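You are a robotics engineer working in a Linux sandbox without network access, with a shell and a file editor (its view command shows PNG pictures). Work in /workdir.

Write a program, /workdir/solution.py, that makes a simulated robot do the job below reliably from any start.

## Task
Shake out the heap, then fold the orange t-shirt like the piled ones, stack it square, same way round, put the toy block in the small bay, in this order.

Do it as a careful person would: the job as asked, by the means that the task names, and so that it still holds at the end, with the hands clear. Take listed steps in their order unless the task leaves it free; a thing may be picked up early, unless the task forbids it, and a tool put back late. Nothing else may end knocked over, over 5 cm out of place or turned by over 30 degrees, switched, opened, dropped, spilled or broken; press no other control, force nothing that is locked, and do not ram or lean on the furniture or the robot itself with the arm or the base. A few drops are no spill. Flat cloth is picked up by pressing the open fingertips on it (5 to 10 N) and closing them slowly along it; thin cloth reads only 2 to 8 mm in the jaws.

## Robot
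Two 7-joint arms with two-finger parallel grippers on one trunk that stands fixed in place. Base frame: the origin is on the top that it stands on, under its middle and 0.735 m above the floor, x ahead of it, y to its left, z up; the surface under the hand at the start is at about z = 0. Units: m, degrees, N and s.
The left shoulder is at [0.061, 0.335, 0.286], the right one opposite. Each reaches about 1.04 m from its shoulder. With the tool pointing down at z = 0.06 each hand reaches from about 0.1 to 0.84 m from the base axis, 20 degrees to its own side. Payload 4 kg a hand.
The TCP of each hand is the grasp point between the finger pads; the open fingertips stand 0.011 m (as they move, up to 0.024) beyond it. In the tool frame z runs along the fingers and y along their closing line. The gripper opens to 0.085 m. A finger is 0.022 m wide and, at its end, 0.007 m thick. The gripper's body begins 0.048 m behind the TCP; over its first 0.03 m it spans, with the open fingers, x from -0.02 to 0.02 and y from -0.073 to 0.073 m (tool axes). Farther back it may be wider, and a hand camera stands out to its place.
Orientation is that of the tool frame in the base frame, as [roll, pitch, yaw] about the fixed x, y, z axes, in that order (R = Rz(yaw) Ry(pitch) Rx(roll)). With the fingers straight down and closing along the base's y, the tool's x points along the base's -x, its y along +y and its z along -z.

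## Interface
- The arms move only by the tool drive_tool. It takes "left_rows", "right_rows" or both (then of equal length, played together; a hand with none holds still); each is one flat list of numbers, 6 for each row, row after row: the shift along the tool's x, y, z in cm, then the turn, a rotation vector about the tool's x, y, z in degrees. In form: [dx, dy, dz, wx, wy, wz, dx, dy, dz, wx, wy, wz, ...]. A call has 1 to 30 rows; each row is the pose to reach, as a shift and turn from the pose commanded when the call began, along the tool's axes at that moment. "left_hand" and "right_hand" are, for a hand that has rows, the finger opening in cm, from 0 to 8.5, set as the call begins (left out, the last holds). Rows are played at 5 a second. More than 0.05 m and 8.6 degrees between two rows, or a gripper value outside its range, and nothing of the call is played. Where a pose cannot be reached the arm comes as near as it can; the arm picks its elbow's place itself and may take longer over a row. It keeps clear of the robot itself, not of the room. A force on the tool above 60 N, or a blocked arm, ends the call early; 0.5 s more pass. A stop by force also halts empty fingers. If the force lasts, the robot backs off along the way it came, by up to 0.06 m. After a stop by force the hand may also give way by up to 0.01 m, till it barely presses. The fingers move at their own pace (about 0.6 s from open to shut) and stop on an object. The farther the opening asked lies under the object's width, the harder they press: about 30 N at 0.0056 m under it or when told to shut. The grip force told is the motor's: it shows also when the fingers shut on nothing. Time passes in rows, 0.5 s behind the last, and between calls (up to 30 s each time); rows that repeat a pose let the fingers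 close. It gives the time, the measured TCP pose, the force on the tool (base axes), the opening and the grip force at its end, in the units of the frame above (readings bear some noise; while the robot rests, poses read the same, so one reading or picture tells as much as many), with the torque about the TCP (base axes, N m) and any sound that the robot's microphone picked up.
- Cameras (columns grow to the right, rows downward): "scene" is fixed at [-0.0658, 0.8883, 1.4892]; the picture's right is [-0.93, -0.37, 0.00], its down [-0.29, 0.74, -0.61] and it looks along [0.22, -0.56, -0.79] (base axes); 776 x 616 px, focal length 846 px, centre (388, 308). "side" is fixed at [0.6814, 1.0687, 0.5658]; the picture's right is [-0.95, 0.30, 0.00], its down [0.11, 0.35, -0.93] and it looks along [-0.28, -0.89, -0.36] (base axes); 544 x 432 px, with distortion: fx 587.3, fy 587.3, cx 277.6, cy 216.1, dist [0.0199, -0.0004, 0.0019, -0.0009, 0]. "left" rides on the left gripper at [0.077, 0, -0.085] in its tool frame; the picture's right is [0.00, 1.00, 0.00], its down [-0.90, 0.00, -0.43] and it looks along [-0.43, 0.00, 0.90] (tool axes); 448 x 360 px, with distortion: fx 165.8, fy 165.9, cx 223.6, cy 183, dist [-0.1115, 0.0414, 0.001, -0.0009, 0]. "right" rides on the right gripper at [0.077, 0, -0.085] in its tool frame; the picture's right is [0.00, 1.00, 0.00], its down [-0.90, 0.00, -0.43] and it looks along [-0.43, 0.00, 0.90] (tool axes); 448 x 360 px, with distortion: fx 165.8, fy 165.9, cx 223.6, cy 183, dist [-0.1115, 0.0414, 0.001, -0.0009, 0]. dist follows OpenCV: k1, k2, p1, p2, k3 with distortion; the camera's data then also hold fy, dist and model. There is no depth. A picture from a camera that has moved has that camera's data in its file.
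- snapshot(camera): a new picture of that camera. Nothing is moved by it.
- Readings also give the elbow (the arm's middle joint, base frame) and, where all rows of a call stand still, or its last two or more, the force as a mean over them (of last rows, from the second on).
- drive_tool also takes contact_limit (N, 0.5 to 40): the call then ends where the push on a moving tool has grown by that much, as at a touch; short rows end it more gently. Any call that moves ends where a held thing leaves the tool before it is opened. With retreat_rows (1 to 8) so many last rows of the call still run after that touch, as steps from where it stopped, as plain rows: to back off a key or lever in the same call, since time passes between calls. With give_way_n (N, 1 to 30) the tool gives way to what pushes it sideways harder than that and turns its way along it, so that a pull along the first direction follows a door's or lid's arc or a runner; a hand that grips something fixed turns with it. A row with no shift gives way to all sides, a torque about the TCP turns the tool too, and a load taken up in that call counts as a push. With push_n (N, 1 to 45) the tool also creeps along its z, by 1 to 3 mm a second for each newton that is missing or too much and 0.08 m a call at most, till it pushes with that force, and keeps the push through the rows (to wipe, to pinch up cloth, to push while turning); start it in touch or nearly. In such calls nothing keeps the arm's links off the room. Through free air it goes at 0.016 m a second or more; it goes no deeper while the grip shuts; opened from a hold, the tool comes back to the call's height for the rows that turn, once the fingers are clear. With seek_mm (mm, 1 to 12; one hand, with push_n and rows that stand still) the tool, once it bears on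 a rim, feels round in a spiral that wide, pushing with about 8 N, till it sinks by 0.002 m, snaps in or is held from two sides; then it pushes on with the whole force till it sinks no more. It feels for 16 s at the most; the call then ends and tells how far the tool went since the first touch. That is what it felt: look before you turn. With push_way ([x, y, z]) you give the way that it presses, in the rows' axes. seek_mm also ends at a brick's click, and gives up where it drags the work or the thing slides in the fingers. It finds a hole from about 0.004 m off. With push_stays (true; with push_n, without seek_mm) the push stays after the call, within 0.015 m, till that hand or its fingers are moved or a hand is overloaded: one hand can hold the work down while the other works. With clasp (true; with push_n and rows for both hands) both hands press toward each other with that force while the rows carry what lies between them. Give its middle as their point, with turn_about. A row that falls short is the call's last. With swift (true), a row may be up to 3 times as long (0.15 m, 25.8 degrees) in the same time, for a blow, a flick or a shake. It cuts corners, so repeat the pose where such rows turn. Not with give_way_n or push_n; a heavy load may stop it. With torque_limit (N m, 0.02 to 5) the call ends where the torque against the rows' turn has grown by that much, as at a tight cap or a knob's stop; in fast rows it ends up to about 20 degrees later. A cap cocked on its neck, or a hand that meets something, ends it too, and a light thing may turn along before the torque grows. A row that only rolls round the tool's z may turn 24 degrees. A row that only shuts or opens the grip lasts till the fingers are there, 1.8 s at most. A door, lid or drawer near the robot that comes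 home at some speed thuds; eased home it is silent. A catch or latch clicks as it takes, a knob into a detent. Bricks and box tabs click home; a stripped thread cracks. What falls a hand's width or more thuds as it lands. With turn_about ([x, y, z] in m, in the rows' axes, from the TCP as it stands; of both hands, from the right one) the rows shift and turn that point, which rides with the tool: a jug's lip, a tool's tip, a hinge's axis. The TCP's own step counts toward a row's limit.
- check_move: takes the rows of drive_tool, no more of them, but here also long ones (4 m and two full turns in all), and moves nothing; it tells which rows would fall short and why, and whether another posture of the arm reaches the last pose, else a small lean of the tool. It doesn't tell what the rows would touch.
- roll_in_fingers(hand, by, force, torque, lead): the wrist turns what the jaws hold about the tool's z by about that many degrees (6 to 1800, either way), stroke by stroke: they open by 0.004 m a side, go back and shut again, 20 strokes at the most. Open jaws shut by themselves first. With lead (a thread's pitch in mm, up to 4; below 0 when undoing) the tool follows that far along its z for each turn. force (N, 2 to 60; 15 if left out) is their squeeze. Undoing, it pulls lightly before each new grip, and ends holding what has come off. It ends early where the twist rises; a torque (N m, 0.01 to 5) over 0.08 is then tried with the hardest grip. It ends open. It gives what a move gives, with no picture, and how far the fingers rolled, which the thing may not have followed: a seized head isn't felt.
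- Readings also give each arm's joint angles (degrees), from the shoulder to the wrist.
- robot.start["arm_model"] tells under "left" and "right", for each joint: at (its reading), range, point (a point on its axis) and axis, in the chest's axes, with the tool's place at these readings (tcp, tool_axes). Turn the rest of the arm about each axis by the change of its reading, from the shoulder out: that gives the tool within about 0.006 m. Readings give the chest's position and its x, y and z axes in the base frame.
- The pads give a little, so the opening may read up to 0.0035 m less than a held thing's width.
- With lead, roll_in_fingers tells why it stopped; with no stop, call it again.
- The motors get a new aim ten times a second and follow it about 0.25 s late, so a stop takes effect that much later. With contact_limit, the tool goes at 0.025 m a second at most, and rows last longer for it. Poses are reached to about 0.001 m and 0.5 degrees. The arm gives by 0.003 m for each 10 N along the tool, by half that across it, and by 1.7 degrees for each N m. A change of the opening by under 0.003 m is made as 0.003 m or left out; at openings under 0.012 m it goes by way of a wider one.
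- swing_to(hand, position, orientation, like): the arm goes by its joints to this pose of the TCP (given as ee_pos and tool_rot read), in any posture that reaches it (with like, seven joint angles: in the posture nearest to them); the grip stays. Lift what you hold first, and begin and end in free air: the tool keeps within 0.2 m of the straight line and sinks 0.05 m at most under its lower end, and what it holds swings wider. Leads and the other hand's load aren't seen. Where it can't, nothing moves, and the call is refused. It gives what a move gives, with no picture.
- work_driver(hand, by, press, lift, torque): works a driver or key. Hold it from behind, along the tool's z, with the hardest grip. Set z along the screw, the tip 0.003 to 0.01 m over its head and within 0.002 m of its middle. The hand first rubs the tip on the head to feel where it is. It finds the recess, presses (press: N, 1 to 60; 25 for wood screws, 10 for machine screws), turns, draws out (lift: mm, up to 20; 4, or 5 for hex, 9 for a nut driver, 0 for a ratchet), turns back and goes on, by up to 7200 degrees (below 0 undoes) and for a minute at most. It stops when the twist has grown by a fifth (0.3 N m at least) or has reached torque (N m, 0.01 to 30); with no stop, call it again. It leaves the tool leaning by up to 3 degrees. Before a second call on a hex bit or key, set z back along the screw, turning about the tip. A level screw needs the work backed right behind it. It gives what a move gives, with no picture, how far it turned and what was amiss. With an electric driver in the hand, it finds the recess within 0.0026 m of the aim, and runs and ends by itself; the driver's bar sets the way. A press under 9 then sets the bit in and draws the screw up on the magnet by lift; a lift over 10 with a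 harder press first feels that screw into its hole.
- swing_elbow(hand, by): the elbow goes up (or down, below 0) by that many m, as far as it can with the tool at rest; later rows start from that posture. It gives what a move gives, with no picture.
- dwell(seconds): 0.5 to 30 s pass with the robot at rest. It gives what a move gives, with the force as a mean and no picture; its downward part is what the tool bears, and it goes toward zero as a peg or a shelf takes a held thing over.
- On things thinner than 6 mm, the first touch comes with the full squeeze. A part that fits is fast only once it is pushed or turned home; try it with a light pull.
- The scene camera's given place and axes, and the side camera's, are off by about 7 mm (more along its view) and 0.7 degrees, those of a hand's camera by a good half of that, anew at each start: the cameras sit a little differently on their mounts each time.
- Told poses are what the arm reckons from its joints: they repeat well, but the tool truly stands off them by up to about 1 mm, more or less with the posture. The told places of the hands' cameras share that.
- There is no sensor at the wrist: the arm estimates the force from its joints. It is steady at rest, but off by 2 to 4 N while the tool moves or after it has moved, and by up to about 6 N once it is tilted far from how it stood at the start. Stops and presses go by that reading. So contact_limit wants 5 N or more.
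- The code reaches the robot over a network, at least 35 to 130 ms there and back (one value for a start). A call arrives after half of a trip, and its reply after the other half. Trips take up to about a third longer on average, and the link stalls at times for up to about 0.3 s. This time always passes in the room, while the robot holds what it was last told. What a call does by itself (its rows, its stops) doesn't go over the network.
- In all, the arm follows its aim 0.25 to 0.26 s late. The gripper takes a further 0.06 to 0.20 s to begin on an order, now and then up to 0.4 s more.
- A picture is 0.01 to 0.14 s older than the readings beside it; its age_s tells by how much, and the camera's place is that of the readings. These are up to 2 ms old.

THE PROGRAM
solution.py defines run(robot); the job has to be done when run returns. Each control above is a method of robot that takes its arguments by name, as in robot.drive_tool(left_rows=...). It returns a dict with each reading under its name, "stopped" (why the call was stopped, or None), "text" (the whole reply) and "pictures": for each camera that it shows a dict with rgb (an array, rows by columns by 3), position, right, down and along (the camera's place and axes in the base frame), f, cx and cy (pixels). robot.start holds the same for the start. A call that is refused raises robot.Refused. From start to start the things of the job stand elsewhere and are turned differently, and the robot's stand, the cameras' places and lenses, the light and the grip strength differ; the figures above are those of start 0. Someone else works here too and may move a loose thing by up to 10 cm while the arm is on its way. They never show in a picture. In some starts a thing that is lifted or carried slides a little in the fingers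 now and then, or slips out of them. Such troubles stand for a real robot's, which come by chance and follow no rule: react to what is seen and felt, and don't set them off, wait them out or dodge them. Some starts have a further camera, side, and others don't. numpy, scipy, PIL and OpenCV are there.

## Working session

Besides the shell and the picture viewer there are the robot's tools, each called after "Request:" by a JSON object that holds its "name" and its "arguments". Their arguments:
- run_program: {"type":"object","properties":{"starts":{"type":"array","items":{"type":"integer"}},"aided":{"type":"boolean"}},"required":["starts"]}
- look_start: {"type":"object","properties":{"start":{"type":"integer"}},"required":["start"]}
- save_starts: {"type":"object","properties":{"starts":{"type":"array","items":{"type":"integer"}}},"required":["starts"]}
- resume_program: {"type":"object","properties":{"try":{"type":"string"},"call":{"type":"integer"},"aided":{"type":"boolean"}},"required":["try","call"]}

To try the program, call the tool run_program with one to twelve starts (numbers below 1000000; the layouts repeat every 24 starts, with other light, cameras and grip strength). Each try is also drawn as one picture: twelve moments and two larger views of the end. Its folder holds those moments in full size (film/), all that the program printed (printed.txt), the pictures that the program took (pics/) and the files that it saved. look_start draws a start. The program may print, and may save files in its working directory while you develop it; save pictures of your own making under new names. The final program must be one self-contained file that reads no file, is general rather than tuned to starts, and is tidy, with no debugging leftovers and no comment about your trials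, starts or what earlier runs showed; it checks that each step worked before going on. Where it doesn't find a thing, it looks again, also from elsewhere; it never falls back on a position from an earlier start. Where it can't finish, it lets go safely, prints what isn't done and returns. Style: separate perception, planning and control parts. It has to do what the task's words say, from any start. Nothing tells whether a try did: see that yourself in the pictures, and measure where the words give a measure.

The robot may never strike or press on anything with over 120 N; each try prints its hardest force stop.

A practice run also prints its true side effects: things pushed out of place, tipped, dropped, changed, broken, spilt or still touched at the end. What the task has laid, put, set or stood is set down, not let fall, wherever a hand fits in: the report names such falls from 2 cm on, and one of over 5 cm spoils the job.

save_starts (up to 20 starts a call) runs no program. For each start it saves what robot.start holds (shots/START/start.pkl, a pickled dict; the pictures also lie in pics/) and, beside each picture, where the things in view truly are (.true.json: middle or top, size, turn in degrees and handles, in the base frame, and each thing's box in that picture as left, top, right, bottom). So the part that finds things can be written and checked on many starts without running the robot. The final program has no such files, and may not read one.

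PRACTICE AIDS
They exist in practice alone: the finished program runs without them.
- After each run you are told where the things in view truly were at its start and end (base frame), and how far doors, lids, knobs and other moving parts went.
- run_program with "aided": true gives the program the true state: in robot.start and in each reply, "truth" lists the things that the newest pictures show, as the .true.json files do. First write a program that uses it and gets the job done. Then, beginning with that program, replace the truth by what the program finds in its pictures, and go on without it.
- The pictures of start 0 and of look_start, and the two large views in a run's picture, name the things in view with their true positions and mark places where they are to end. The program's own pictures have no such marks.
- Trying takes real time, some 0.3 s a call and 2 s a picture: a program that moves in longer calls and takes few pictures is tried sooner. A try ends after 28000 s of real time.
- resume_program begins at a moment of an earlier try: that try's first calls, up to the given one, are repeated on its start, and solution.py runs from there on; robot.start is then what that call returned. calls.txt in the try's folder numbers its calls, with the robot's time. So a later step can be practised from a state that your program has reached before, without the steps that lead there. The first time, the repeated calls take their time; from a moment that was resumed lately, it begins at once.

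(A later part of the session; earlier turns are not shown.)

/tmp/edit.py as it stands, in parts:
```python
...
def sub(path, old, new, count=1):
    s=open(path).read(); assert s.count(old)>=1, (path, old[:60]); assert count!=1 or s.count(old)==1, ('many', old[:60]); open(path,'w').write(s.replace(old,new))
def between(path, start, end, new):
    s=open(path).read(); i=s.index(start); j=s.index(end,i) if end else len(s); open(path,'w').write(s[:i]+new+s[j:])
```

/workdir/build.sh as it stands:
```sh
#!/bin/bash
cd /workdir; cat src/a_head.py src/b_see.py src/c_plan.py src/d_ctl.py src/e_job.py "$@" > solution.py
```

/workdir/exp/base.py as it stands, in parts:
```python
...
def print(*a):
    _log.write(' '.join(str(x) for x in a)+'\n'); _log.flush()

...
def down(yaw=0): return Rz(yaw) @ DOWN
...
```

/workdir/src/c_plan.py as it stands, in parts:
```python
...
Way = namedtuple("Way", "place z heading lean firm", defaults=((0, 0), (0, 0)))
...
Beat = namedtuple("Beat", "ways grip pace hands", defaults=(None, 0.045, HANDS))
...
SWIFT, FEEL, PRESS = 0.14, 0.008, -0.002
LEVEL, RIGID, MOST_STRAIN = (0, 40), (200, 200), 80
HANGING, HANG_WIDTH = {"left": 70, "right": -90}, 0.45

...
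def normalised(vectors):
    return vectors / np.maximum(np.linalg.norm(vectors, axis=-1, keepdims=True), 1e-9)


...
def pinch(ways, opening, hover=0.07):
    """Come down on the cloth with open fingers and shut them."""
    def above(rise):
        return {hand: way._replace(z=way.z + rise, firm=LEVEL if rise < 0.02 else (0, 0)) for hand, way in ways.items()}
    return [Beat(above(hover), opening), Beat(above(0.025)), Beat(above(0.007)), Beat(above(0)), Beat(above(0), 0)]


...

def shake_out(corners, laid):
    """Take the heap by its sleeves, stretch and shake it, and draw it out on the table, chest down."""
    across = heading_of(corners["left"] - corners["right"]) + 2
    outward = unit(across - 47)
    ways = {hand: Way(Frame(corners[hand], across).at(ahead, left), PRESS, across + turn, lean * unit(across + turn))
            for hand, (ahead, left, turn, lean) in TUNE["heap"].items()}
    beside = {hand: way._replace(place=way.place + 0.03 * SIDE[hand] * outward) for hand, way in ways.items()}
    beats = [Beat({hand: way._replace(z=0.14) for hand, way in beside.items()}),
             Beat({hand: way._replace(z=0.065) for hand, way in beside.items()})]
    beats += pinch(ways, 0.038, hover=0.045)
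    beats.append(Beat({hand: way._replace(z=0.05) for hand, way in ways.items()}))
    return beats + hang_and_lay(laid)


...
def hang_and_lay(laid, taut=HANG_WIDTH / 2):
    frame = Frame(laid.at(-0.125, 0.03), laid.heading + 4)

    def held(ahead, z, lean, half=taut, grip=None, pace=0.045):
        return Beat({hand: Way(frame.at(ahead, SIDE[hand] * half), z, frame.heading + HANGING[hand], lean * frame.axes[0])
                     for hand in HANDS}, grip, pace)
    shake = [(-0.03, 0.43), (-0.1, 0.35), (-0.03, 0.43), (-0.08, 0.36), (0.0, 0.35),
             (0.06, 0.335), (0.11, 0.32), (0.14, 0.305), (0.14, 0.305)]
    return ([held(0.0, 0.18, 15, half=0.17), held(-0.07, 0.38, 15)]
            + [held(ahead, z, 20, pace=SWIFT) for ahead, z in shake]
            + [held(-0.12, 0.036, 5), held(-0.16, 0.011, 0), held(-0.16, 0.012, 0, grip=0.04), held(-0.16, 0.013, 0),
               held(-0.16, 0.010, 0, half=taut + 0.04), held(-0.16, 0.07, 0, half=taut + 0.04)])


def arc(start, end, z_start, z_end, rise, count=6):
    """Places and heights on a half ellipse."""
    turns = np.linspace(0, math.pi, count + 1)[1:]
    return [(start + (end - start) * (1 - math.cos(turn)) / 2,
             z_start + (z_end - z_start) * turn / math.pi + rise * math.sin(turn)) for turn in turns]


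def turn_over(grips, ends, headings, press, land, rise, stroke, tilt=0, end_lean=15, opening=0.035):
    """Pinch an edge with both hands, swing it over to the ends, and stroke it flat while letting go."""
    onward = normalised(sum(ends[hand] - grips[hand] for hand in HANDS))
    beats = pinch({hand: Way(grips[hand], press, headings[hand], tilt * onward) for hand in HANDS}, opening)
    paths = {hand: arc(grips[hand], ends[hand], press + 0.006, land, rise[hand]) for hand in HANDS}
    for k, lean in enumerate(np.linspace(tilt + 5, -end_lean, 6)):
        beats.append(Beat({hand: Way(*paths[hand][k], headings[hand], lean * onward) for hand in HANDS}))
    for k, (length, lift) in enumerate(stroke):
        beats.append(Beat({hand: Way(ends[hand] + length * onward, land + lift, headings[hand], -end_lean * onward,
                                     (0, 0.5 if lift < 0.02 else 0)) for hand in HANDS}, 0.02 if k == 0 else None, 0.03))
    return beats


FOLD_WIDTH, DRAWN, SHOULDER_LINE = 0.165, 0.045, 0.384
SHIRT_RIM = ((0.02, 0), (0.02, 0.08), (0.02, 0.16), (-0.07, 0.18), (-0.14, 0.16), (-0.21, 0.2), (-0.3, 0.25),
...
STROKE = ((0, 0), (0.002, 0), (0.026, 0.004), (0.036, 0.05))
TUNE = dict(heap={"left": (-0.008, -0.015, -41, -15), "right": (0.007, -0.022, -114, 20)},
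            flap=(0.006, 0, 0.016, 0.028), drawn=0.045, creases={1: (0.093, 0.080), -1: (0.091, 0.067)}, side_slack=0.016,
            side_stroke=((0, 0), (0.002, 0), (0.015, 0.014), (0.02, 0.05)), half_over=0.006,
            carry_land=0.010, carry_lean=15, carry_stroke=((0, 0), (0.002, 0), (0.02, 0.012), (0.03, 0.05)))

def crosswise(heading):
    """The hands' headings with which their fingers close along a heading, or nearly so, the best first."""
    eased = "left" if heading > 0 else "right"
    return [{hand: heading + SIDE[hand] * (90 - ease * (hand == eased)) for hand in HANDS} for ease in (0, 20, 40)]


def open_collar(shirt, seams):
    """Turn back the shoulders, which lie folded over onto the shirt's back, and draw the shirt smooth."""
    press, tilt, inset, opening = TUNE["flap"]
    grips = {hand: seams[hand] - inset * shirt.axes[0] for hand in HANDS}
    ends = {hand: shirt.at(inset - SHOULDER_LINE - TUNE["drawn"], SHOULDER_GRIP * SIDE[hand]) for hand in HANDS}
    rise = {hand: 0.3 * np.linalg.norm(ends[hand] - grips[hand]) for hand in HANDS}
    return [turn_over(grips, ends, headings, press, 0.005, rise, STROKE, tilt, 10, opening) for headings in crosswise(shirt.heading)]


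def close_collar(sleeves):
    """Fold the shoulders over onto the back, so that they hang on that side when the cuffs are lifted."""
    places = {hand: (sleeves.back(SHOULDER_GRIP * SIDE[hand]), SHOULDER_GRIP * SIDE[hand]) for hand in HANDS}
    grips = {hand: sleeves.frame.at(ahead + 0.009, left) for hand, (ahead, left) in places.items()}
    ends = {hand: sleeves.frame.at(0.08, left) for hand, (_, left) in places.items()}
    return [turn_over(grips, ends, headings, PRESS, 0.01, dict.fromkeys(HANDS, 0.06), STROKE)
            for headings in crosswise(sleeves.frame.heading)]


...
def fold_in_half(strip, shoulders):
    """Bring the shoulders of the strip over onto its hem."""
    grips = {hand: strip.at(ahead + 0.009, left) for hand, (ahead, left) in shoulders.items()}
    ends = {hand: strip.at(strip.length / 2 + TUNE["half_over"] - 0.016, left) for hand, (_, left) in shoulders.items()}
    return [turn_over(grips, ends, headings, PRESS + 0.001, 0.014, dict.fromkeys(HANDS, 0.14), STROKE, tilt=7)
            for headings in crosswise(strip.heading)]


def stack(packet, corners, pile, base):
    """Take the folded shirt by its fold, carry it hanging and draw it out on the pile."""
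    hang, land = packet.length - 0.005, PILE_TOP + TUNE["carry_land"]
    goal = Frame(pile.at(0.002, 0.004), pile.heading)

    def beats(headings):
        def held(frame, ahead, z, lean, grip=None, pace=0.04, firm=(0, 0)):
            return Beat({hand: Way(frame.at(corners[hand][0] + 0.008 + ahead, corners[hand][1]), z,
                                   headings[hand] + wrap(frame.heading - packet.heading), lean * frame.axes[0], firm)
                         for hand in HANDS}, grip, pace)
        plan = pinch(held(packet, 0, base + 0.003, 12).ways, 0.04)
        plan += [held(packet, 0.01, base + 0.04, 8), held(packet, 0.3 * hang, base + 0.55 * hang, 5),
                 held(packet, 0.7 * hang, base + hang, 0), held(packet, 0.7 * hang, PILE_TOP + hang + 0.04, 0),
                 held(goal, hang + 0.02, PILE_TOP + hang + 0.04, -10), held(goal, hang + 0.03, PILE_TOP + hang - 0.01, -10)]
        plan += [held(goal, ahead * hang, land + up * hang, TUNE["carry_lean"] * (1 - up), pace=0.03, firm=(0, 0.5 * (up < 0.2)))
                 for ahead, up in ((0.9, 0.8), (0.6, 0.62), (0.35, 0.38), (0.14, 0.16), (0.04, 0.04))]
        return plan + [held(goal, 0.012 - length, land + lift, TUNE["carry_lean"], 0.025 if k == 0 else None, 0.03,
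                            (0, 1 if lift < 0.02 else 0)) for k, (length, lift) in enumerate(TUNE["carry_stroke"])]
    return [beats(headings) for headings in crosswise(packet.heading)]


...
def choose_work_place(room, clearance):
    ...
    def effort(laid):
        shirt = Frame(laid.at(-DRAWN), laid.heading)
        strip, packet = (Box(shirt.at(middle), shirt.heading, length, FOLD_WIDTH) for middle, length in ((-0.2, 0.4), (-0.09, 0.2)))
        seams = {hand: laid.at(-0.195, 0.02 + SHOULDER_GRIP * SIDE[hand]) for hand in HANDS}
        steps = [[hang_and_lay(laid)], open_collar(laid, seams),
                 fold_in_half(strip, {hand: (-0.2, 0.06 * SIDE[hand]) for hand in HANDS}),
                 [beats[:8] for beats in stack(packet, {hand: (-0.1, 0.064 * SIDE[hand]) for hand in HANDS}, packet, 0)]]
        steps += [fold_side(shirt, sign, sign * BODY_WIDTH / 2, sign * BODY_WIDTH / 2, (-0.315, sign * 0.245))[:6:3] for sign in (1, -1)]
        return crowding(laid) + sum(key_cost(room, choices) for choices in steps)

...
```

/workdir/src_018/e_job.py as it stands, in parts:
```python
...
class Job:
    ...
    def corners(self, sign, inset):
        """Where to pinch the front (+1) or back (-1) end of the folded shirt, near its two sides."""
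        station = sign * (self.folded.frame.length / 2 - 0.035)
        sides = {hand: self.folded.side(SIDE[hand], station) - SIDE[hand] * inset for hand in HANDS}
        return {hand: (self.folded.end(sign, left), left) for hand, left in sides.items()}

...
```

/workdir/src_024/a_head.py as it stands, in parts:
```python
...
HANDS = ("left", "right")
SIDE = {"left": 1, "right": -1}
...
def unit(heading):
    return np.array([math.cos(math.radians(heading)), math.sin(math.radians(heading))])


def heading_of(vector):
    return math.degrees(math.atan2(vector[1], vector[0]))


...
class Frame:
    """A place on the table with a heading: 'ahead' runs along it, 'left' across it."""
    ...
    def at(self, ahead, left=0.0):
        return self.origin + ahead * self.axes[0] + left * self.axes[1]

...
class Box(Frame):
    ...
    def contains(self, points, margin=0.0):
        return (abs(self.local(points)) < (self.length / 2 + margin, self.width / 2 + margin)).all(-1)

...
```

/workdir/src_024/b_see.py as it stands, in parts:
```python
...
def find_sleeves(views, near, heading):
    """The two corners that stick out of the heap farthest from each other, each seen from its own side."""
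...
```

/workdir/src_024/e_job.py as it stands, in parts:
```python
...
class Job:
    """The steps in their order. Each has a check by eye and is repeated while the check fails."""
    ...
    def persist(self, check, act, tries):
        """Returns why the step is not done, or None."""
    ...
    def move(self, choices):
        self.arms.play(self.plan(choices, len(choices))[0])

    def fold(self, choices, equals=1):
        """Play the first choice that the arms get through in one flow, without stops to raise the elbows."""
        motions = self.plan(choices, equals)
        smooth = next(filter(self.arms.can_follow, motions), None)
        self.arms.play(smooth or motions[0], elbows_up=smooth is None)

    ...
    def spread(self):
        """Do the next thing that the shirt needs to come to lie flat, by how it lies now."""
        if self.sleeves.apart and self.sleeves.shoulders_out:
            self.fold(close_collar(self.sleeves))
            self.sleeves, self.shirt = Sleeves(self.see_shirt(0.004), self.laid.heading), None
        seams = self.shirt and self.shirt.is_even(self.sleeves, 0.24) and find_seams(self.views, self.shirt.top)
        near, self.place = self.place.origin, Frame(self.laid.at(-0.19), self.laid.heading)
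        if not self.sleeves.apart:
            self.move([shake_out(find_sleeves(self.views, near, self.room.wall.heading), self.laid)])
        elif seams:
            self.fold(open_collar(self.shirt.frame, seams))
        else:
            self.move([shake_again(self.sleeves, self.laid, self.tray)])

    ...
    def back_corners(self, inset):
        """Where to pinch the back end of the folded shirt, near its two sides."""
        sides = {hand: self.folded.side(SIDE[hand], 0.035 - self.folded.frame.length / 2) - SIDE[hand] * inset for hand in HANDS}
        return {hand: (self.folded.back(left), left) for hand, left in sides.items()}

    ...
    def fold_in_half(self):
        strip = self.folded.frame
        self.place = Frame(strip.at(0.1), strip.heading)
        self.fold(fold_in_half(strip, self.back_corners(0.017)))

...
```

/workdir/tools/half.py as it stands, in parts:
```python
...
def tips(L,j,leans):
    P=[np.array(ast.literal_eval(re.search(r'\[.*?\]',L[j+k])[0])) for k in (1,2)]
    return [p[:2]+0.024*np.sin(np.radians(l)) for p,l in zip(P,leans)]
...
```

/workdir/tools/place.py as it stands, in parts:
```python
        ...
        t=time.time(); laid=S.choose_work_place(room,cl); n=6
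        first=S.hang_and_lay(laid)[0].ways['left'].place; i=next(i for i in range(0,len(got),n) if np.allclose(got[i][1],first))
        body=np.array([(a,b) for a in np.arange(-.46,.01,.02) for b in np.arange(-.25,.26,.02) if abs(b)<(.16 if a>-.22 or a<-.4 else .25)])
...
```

```bash
cd /workdir; cp -r src src_026; cat /tmp/edit.py; cat > /tmp/e1.py <<'EOF'
exec(open('/tmp/edit.py').read())
P='/workdir/src/c_plan.py'; J='/workdir/src/e_job.py'
sub(P,'''HANGING, HANG_WIDTH = {"left": 70, "right": -90}, 0.45''','''HANG_WIDTH = 0.45''')
between(P,'def shake_out(corners, laid):','''    frame = Frame(laid.at(-0.125, 0.03)''','''def either_way_round(left, right):
    """Headings for both hands, and the same grips with one hand or the other turned half round."""
    return [dict(zip(HANDS, pair)) for pair in ((left, right), (left - 180, right), (left, right + 180))]


def shake_out(corners, laid):
    """Take the heap by its sleeves, stretch and shake it, and draw it out on the table, chest down."""
    across = heading_of(corners["left"] - corners["right"]) + 2
    outward = unit(across - 47)

    def beats(flips):
        ways = {hand: Way(Frame(corners[hand], across).at(ahead, left), PRESS, across + turn + flips[hand], lean * unit(across + turn))
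                for hand, (ahead, left, turn, lean, _) in TUNE["heap"].items()}
        beside = {hand: way._replace(place=way.place + 0.03 * SIDE[hand] * outward) for hand, way in ways.items()}
        return ([Beat({hand: way._replace(z=z) for hand, way in beside.items()}) for z in (0.14, 0.065)]
                + pinch(ways, 0.038, hover=0.045) + [Beat({hand: way._replace(z=0.05) for hand, way in ways.items()})]
                + hang_and_lay(laid, {hand: TUNE["heap"][hand][4] + flips[hand] for hand in HANDS}))
    return [beats(flips) for flips in either_way_round(0, 0)[:2]]


def shake_again(sleeves, laid, tray):
    """Take a shirt that lies badly by its cuffs, or farther in where the tray is near, and shake and lay it anew."""
    grips, half, heading = {}, HANG_WIDTH / 2, sleeves.frame.heading
    for hand in HANDS:
        cuff = Frame(sleeves.tips[hand], heading)
        inset = min((0, 0.015, 0.03, 0.045), key=lambda inset: tray.contains(cuff.at(0.008, -SIDE[hand] * inset), 0.025))
        grips[hand] = cuff.at(0.008, -SIDE[hand] * (0.014 + inset))
        half -= inset / 2

    def beats(turns):
        ways = {hand: Way(grips[hand], PRESS, heading + turns[hand]) for hand in HANDS}
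        return (pinch(ways, 0.05) + [Beat({hand: way._replace(z=0.05) for hand, way in ways.items()})]
                + hang_and_lay(laid, turns, half))
    return [beats(turns) for turns in either_way_round(90, -90)]


def hang_and_lay(laid, turns, taut=HANG_WIDTH / 2):
''')
sub(P,'frame.heading + HANGING[hand], lean','frame.heading + turns[hand], lean')
between(P,'def turn_over(','FOLD_WIDTH, DRAWN','''def turn_over(grips, ends, headings, press, land, rise, stroke, tilt=0, end_lean=15, opening=0.035, end_headings=None):
    """Pinch an edge with both hands, swing it over to the ends, and stroke it flat while letting go."""
    onward = normalised(sum(ends[hand] - grips[hand] for hand in HANDS))
    beats = pinch({hand: Way(grips[hand], press, headings[hand], tilt * onward) for hand in HANDS}, opening)
    paths = {hand: arc(grips[hand], ends[hand], press + 0.006, land, rise[hand]) for hand in HANDS}
    turns = {hand: np.linspace(headings[hand], (end_headings or headings)[hand], 6) for hand in HANDS}
    for k, lean in enumerate(np.linspace(tilt + 5, -end_lean, 6)):
        beats.append(Beat({hand: Way(*paths[hand][k], turns[hand][k], lean * onward) for hand in HANDS}))
    for k, (length, lift) in enumerate(stroke):
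        beats.append(Beat({hand: Way(ends[hand] + length * onward, land + lift, turns[hand][-1], -end_lean * onward,
                                     (0, 0.5 if lift < 0.02 else 0)) for hand in HANDS}, 0.02 if k == 0 else None, 0.03))
    return beats


''')
sub(P,'''TUNE = dict(heap={"left": (-0.008, -0.015, -41, -15), "right": (0.007, -0.022, -114, 20)},''','''TUNE = dict(heap={"left": (-0.011, -0.012, -41, 15, 125), "right": (0.007, -0.022, -114, 20, -90)},''')
between(P,'def crosswise(heading):','def open_collar','''def crosswise(heading, ease):
    """Headings with which the fingers close along a heading, with the hand that turns farthest eased by so much."""
    eased = "left" if heading > 0 else "right"
    return {hand: heading + SIDE[hand] * (90 - ease * (hand == eased)) for hand in HANDS}


''')
sub(P,'''    return [turn_over(grips, ends, headings, press, 0.005, rise, STROKE, tilt, 10, opening) for headings in crosswise(shirt.heading)]''',
'''    return [turn_over(grips, ends, headings, press, 0.005, rise, STROKE, tilt, 10, opening)
            for headings in either_way_round(shirt.heading + 90, shirt.heading - 90)]''')
sub(P,'''            for headings in crosswise(sleeves.frame.heading)]''','''            for headings in either_way_round(sleeves.frame.heading + 90, sleeves.frame.heading - 90)]''')
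sub(P,'''    return [turn_over(grips, ends, headings, PRESS + 0.001, 0.014, dict.fromkeys(HANDS, 0.14), STROKE, tilt=7)
            for headings in crosswise(strip.heading)]''','''    return [turn_over(grips, ends, crosswise(strip.heading, first), PRESS + 0.001, 0.014, dict.fromkeys(HANDS, 0.14), STROKE,
                      tilt=7, end_headings=crosswise(strip.heading, last)) for first, last in ((0, 0), (20, -15), (20, 0), (40, 0))]''')
sub(P,'''    return [beats(headings) for headings in crosswise(packet.heading)]''','''    return [beats(crosswise(packet.heading, ease)) for ease in (0, 20, 40)]''')
sub(P,'''        steps = [[hang_and_lay(laid)], open_collar(laid, seams),''','''        steps = [[hang_and_lay(laid, turns) for turns in either_way_round(*(TUNE["heap"][hand][4] for hand in HANDS))[:2]],
                 open_collar(laid, seams),''')
sub(J,'''            self.move([shake_out(find_sleeves(self.views, near, self.room.wall.heading), self.laid)])''','''            self.move(shake_out(find_sleeves(self.views, near, self.room.wall.heading), self.laid))''')
sub(J,'''            self.move([shake_again(self.sleeves, self.laid, self.tray)])''','''            self.move(shake_again(self.sleeves, self.laid, self.tray))''')
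sub(J,'self.fold(close_collar(self.sleeves))','self.fold(close_collar(self.sleeves), 3)')
sub(J,'self.fold(open_collar(self.shirt.frame, seams))','self.fold(open_collar(self.shirt.frame, seams), 3)')
sub(J,'self.fold(fold_in_half(strip, self.back_corners(0.017)))','self.fold(fold_in_half(strip, self.back_corners(0.017)), 2)')
EOF
python /tmp/e1.py; sed -i 's/first=S.hang_and_lay(laid)\[0\]/first=S.hang_and_lay(laid,dict(left=0,right=0))[0]/' tools/place.py; nproc; timeout 560 python -m tools.place
```

```text
import re
def sub(path, old, new, count=1):
    s=open(path).read(); assert s.count(old)>=1, (path, old[:60]); assert count!=1 or s.count(old)==1, ('many', old[:60]); open(path,'w').write(s.replace(old,new))
def between(path, start, end, new):
    s=open(path).read(); i=s.index(start); j=s.index(end,i) if end else len(s); open(path,'w').write(s[:i]+new+s[j:])
2
0 | [0.59 0.16] 36 [15  2  6  1  1  1] clear 43 10s
1 | [ 0.62 -0.03] -30 [14  3  7  1  6  1] clear 16 11s
2 | [0.57 0.17] 36 [23  2  9  1  1  1] clear 44 11s
3 | [0.58 0.37] 54 [42  0 27  1  5  1] clear 8 11s
4 | [0.59 0.3 ] 36 [16  3 15  1 25  7] clear 17 11s
5 | [0.62 0.22] 30 [16  2 10  1  2  2] clear 34 10s
6 | [0.58 0.14] 42 [14  1  7  1  1  1] clear 28 10s
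7 | [0.48 0.27] 54 [107   2  38   6  68   9] clear 0 11s
8 | [0.56 0.2 ] 42 [25  1 10  1  1  1] clear 36 11s
9 | [0.61 0.19] 24 [13  2 11  1  2  2] clear 50 11s
10 | [0.58 0.34] 30 [11  7 22  3 56  7] clear 0 11s
11 | [0.61 0.19] 24 [12  2 11  1  2  2] clear 44 12s
12 | [0.59 0.2 ] 36 [15  2  9  1  2  1] clear 20 11s
13 | [0.63 0.08] 36 [20  1  4  1  1  2] clear 28 12s
14 | [0.61 0.19] 24 [22  2 13  1  2  4] clear 11 11s
15 | [0.62 0.23] 30 [17  2  9  1  2  2] clear 55 12s
16 | [0.58 0.39] 48 [27  2 26  2 59  5] clear 0 11s
17 | [0.57 0.03] 36 [18  3  7  1  1  1] clear 32 10s
18 | [0.6  0.24] 42 [21  1  9  1  1  1] clear 16 10s
19 | [0.57 0.16] 36 [22  2  9  1  1  1] clear 40 11s
20 | [0.59 0.09] 36 [12  2  6  1  1  1] clear 52 12s
21 | [ 0.62 -0.07] -30 [15  2  7  4  1  1] clear 39 13s
22 | [0.62 0.14] 30 [15  2  8  1  1  1] clear 56 13s
23 | [0.59 0.44] 36 [31  6 31  3 77 13] clear 20 14s
```

View /workdir/out/a.png

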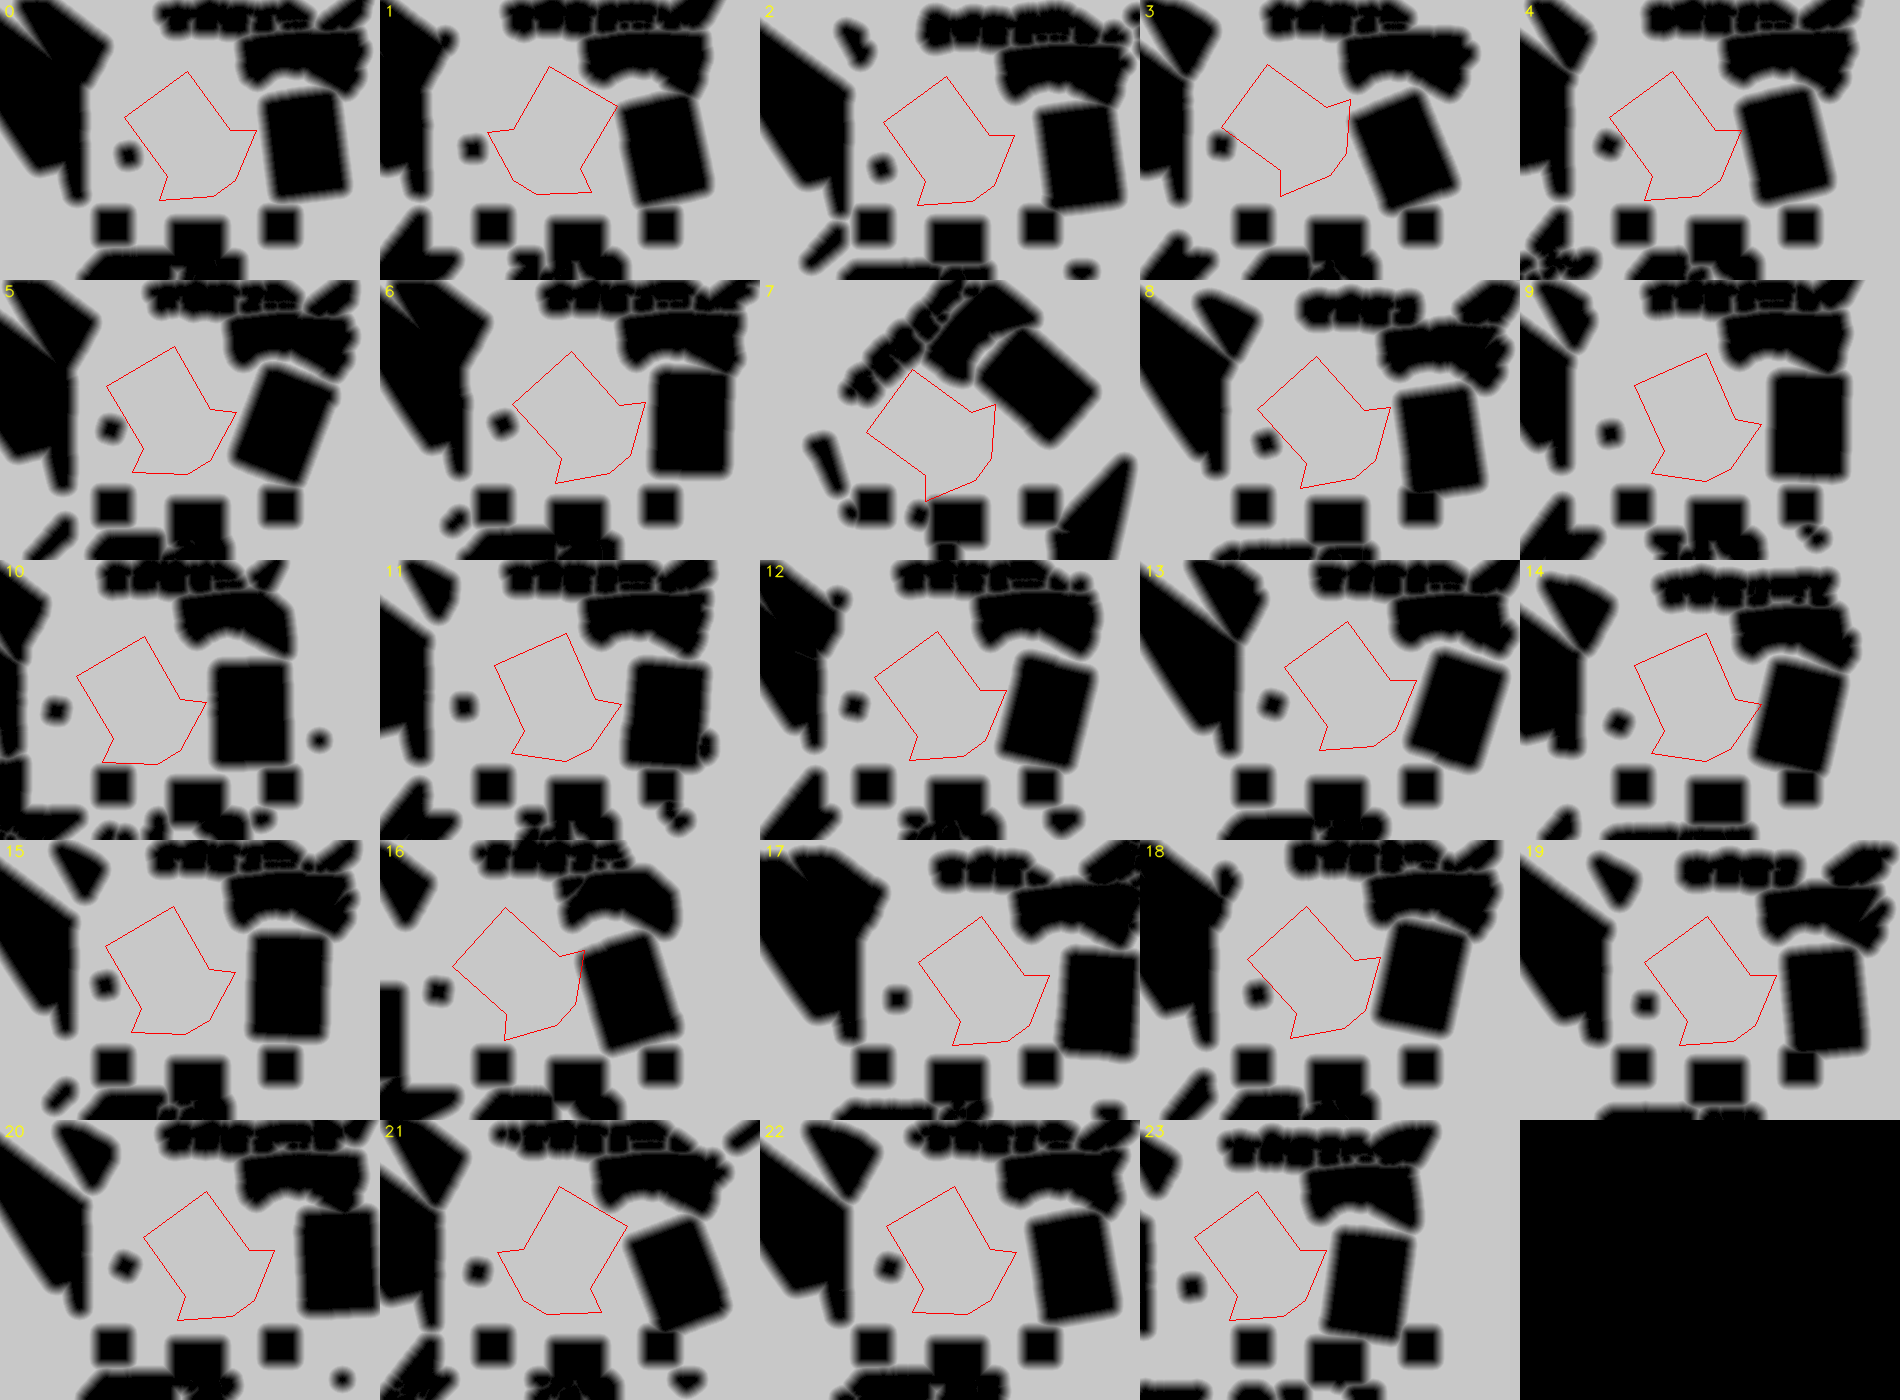

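```bash
cd /workdir; cat > exp/vary27.py <<'EOF'

L1, L2, L3 = (-0.012, -0.002, 0, -15), (-0.011, -0.012, -41, 15), (-0.012, -0.007, -20, 0)
HEAPS = [L1 + (125,), L1 + (150,), L2 + (125,), L2 + (150,), L3 + (125,), L3 + (150,)]
def VARY(k):
    TUNE['heap']['left'] = HEAPS[k % 6]
def _run(robot):
    job = Job(robot)
    if job.persist(job.is_surveyed, job.survey, 3): return
    job.persist(job.is_spread, job.spread, 2)
EOF
./build.sh exp/dbg.py exp/vary27.py; S="3752 3775 3795 3832 3846 3882 3889 3928 3943 3963 3992 4014"; python - <<EOF
print([(s%24,s//24%12) for s in map(int,"$S".split())])
EOF
timeout 570 python -m tools.mock2 $S | tail -30; for s in $S; do echo == $s; grep -A3 "^heap strain\|^flap strain" /tmp/mock_start$s/log.txt | grep "strain\|?\|^     l " | cut -c1-330; done
```

```text
[(8, 0), (7, 1), (3, 2), (16, 3), (6, 4), (18, 5), (1, 6), (16, 7), (7, 8), (3, 9), (8, 10), (6, 11)]
3752 ['laid [ 0.68  -0.065] -18.0 pile true [ 0.357 -0.4  ] 10.0 ']  [] t=50 12s
3775 ['laid [0.55  0.198] 36.0 pile true [ 0.563 -0.292] 50.0 '] heap:1 [] t=66 12s
3795 ['laid [0.612 0.305] 24.0 pile true [ 0.39  -0.246] 23.0 ']  [] t=60 12s
3832 ['laid [0.581 0.416] 48.0 pile true [ 0.384 -0.187] 19.0 ']  [] t=67 12s
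3846 ['laid [0.59  0.123] 36.0 pile true [ 0.427 -0.45 ] -1.0 ']  [] t=64 11s
3882 ['laid [0.596 0.241] 42.0 pile true [ 0.446 -0.336] -11.0 ']  [] t=66 12s
3889 ['laid [ 0.622 -0.025] -30.0 pile true [ 0.399 -0.337] 14.0 ']  [] t=62 11s
3928 ['laid [0.581 0.416] 48.0 pile true [ 0.384 -0.187] 19.0 ']  [] t=65 12s
3943 ['laid [0.55  0.223] 36.0 pile true [ 0.563 -0.292] 50.0 '] heap:1 [] t=68 12s
3963 ['laid [0.612 0.305] 24.0 pile true [ 0.39  -0.246] 23.0 ']  [] t=61 11s
3992 ['laid [ 0.68  -0.065] -18.0 pile true [ 0.357 -0.4  ] 10.0 ']  [] t=50 10s
4014 ['laid [0.59  0.123] 36.0 pile true [ 0.427 -0.45 ] -1.0 ']  [] t=64 10s
== 3752
heap strain 0 choices 2 clear 2
     l 106:4,-8 123:8,-9 141:12,-9 141:12,-9 141:12,-9 141:12,-9 141:12,-9 141:12,-9 141:12,-9* 141:12,-9 133:12,-8 126:13,-6 118:14,-5 111:15,-4 111:15,-4 111:15,-4 111:15,-4 111:19,-5 111:19,-5 111:19,-5 111:29,-1 111:47,6 111:63,22 111:68,35 111:63,22 111:63,22 111:54,10 111:32,4 111:20,1 111:8,-2 111:5,-1 111:0,0 111:0,0 111
flap strain 0 choices 3 clear 3
     l 72:-2,-5 72:-1,-3 72:0,0 72:0,0 72:0,0 72:0,0 72:0,0* 72:-5,1 72:-2,1 72:1,0 72:4,-1 72:-3,1 72:0,0 72:0,0 72:0,0 72:0,0 72:0,0
== 3775
heap strain 0 choices 2 clear 1
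     ? 23:l.shelf 0.013 | 24:l.shelf 0.010 | 25:l.shelf 0.010
     l 79:10,20 51:9,21 23:9,12 -5:16,9 -5:16,9 -5:16,9 -5:16,9 -5:15,-1 -5:15,-1 -5:15,-1* -5:16,9 0:14,12 4:12,16 10:10,19 10:8,29 10:6,39 10:6,39 10:12,33 10:10,42 10:12,33 10:20,44 10:28,56 10:46,69 10:25,75 10:25,75 10:25,75 10:26,54 10:15,40 10:5,27 10:3,25 10:-9,21 10:-13,18 10:-13,18 10:-13,18 10:-23,16 10:-23,16
flap strain 0 choices 3 clear 3
     l 90:-6,18 54:2,14 18:-3,4 -17:-1,2 -53:0,0 -53:0,0 -53:0,0 -53:0,0 -53:0,0* -53:-4,-3 -53:-2,-1 -53:1,1 -53:3,3 -53:5,4 -53:8,6 -53:8,6 -53:8,6 -53:2,14 -53:2,14
== 3795
heap strain 0 choices 2 clear 2
     l 88:0,-2 89:0,3 90:10,9 91:10,15 91:10,15 91:10,15 91:0,15 91:0,15 91:0,15 91:0,15* 91:10,15 107:3,13 122:6,11 137:10,9 153:4,12 153:0,3 153:-5,-6 153:-5,-6 153:0,-4 153:-9,1 153:-9,1 153:-9,1 153:0,-4 153:13,0 153:13,0 153:13,0 153:13,0 153:10,-1 153:8,-2 153:5,-4 153:3,-5 153:-9,-2 153:-13,-4 153:-13,-4 153:-13,-4 153:-1
flap strain 0 choices 3 clear 3
     l 77:-5,-9 41:-4,-7 5:-2,-5 -30:-1,-2 -66:0,0 -66:0,0 -66:0,0 -66:0,0 -66:0,0* -66:-4,-2 -66:-2,-1 -66:-3,10 -66:-4,20 -66:-6,31 -66:-3,32 -66:-3,32 -66:-3,32 -66:-3,32 -66:-3,32
== 3832
heap strain 0 choices 2 clear 2
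     l 51:1,-3 13:3,-9 -24:7,-8 -62:7,1 -100:1,5 -100:1,5 -100:1,5 -100:1,5 -100:1,5 -100:1,5 -100:1,5* -100:3,15 -69:4,14 -39:6,13 -8:-2,14 22:-4,17 22:-13,14 22:-17,23 22:-17,23 22:-14,27 22:-23,23 22:-14,27 22:-23,23 22:-19,14 22:-6,8 22:3,12 22:3,12 22:3,12 22:1,10 22:-1,7 22:-2,5 22:-8,12 22:-19,6 22:-26,11 22:-26,11 22:-26
flap strain 0 choices 3 clear 3
     l 101:-7,-5 65:-5,-4 29:-3,-2 -6:-2,-1 -42:0,0 -42:0,0 -42:0,0 -42:-7,7 -42:-7,7* -42:-11,3 -42:-9,5 -42:-7,7 -42:-5,10 -42:-3,12 -42:-1,14 -42:-1,14 -42:-1,14 -42:-1,14 -42:-1,14
== 3846
heap strain 0 choices 2 clear 2
     l 57:0,-6 23:0,-5 -9:0,-3 -43:0,-2 -76:0,0 -76:0,0 -76:0,0 -76:0,0 -76:0,0 -76:0,0 -76:0,0* -76:0,0 -61:3,2 -45:6,5 -30:9,7 -15:2,12 -15:2,12 -15:4,22 -15:4,22 -15:8,25 -15:8,25 -15:8,25 -15:8,25 -15:8,25 -15:8,25 -15:6,15 -15:6,15 -15:6,15 -15:3,14 -15:1,12 -15:-1,10 -15:-4,8 -15:-6,6 -15:-10,3 -15:-10,3 -15:-10,3 -15:-7,1
flap strain 0 choices 3 clear 3
     l 89:4,-5 53:3,-4 17:2,-3 -18:1,-1 -54:0,0 -54:0,0 -54:0,0 -54:0,0 -54:0,0* -54:-4,-3 -54:-2,-1 -54:1,1 -54:3,3 -54:5,4 -54:8,6 -54:8,6 -54:8,6 -54:8,6 -54:8,6
== 3882
heap strain 0 choices 2 clear 2
     l 54:8,-12 18:22,-8 -17:22,0 -53:22,2 -89:20,0 -89:20,0 -89:10,0 -89:10,0 -89:0,0 -89:0,0 -89:0,0* -89:10,0 -62:3,3 -36:5,5 -10:8,8 16:1,8 16:-2,18 16:-5,27 16:-5,27 16:2,21 16:-1,31 16:8,34 16:-1,31 16:-1,31 16:-1,31 16:2,21 16:2,21 16:2,21 16:-1,19 16:-3,17 16:-5,15 16:-7,13 16:-9,10 16:-12,7 16:-12,7 16:-12,7 16:-15,16 1
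flap strain 0 choices 3 clear 3
     l 95:-1,1 59:-1,1 23:-1,1 -12:0,0 -48:0,0 -48:0,0 -48:0,0 -48:0,0 -48:0,0* -48:-4,-4 -48:-1,-1 -48:1,1 -48:3,3 -48:5,5 -48:7,7 -48:7,7 -48:7,7 -48:7,7 -48:7,7
== 3889
heap strain 0 choices 2 clear 2
     l 99:2,-9 109:5,-10 119:7,-11 128:9,-12 128:9,-12 128:9,-12 128:9,-12 128:9,-12 128:9,-12 128:9,-12* 128:9,-12 122:10,-11 116:11,-10 110:12,-9 104:13,-8 99:13,-7 99:13,-7 99:13,-7 99:13,-7 99:18,-9 99:18,-9 99:20,-19 99:21,-29 99:33,-37 99:46,-55 99:46,-55 99:46,-55 99:46,-55 99:30,-36 99:16,-26 99:11,-15 99:7,-4 99:4,-2 99
flap strain 0 choices 3 clear 3
     l 59:-3,-6 59:-2,-4 59:-2,-3 59:-1,-1 59:0,0 59:0,0 59:0,0 59:0,0 59:0,0* 59:-4,2 59:-2,1 59:1,0 59:4,-2 59:1,-12 59:-1,-22 59:-1,-22 59:-1,-22 59:-10,-17 59:-5,-8
== 3928
heap strain 0 choices 2 clear 2
     l 52:2,-9 15:4,-10 -22:6,-12 -59:8,-13 -59:8,-13 -59:8,-13 -59:8,-13 -59:8,-13 -59:8,-13 -59:8,-13* -59:8,-13 -39:8,-7 -18:8,-1 1:9,6 22:0,8 22:-13,14 22:-17,23 22:-17,23 22:-14,27 22:-23,23 22:-14,27 22:-23,23 22:-19,14 22:-6,8 22:3,12 22:3,12 22:3,12 22:1,10 22:-1,7 22:-2,5 22:-8,12 22:-19,6 22:-26,11 22:-26,11 22:-26,11 
flap strain 0 choices 3 clear 3
     l 101:-7,-5 65:-5,-4 29:-3,-2 -6:-2,-1 -42:0,0 -42:0,0 -42:0,0 -42:-7,7 -42:-7,7* -42:-11,3 -42:-9,5 -42:-7,7 -42:-5,10 -42:-3,12 -42:-1,14 -42:-1,14 -42:-1,14 -42:-1,14 -42:-1,14
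== 3943
heap strain 0 choices 2 clear 1
     ? 7:l.shelf 0.022 | 17:l.j2 0.008 l.shelf 0.009 | 19:l.j2 0.008 l.shelf 0.009 | 22:l.shelf 0.013 r.j7 0.010 | 23:r.j7 0.009 | 24:l.back 0.009 | 25:l.back 0.009 r.j7 0.010
     l 69:9,32 30:10,32 -7:5,20 -46:-3,18 -46:-3,18 -46:4,11 -46:4,11 -46:-3,4 -46:4,11 -46:4,11* -46:4,11 -35:3,19 -25:8,19 -15:4,22 -15:7,32 -15:-3,34 -15:-3,34 -15:11,35 -15:13,44 -15:11,35 -15:13,44 -15:26,51 -15:41,68 -15:31,71 -15:31,71 -15:31,71 -15:14,52 -15:6,31 -15:1,19 -15:-11,20 -15:-13,18 -15:-14,24 -15:-14,24 -15:-
flap strain 0 choices 3 clear 3
     l 90:1,22 54:6,17 18:0,6 -17:0,3 -53:0,0 -53:0,0 -53:-6,8 -53:-6,8 -53:-6,8* -53:-10,5 -53:-2,-1 -53:1,1 -53:3,3 -53:5,4 -53:8,6 -53:8,6 -53:8,6 -53:2,14 -53:2,14
== 3963
heap strain 0 choices 2 clear 2
     l 88:0,-2 89:0,3 90:10,9 91:10,15 91:10,15 91:10,15 91:0,15 91:0,15 91:0,15 91:0,15* 91:10,15 113:3,13 134:6,11 156:6,0 178:3,-3 178:3,-3 178:-7,-2 178:-7,-2 178:-3,0 178:-13,0 178:-3,0 178:-13,0 178:-3,0 178:8,10 178:18,9 178:18,9 178:18,9 178:15,8 178:12,7 178:10,5 178:7,-6 178:-6,-7 178:-10,-10 178:-10,-10 178:-10,-10 17
flap strain 0 choices 3 clear 3
     l 77:-5,-9 41:-4,-7 5:-2,-5 -30:-1,-2 -66:0,0 -66:0,0 -66:0,0 -66:0,0 -66:0,0* -66:-4,-2 -66:-2,-1 -66:-3,10 -66:-4,20 -66:-6,31 -66:-3,32 -66:-3,32 -66:-3,32 -66:-3,32 -66:-3,32
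== 3992
heap strain 0 choices 2 clear 2
     l 99:0,-5 110:0,-3 121:0,0 121:0,0 121:0,0 121:0,0 121:0,0 121:0,0 121:0,0* 121:0,0 118:4,-1 116:7,-2 113:11,-3 111:15,-4 111:15,-4 111:15,-4 111:15,-4 111:19,-5 111:19,-5 111:19,-5 111:29,-1 111:47,6 111:63,22 111:68,35 111:63,22 111:63,22 111:54,10 111:32,4 111:20,1 111:8,-2 111:5,-1 111:0,0 111:0,0 111:0,0 111:0,0 111:0,
flap strain 0 choices 3 clear 3
     l 72:-2,-5 72:-1,-3 72:0,0 72:0,0 72:0,0 72:0,0 72:0,0* 72:-5,1 72:-2,1 72:1,0 72:4,-1 72:-3,1 72:0,0 72:0,0 72:0,0 72:0,0 72:0,0
== 4014
heap strain 0 choices 2 clear 2
     l 57:0,-6 23:0,-5 -9:0,-3 -43:0,-2 -76:0,0 -76:0,0 -76:0,0 -76:0,0 -76:0,0 -76:0,0 -76:0,0* -76:0,0 -54:3,2 -33:6,5 -11:9,7 10:11,10 10:10,19 10:0,18 10:0,18 10:4,21 10:4,21 10:4,21 10:4,21 10:4,21 10:4,21 10:4,21 10:5,11 10:5,11 10:3,9 10:1,7 10:-1,5 10:-4,3 10:-6,1 10:-10,-2 10:-10,-2 10:-10,-2 10:-12,8 10:-12,8
flap strain 0 choices 3 clear 3
     l 89:4,-5 53:3,-4 17:2,-3 -18:1,-1 -54:0,0 -54:0,0 -54:0,0 -54:0,0 -54:0,0* -54:-4,-3 -54:-2,-1 -54:1,1 -54:3,3 -54:5,4 -54:8,6 -54:8,6 -54:8,6 -54:8,6 -54:8,6
```

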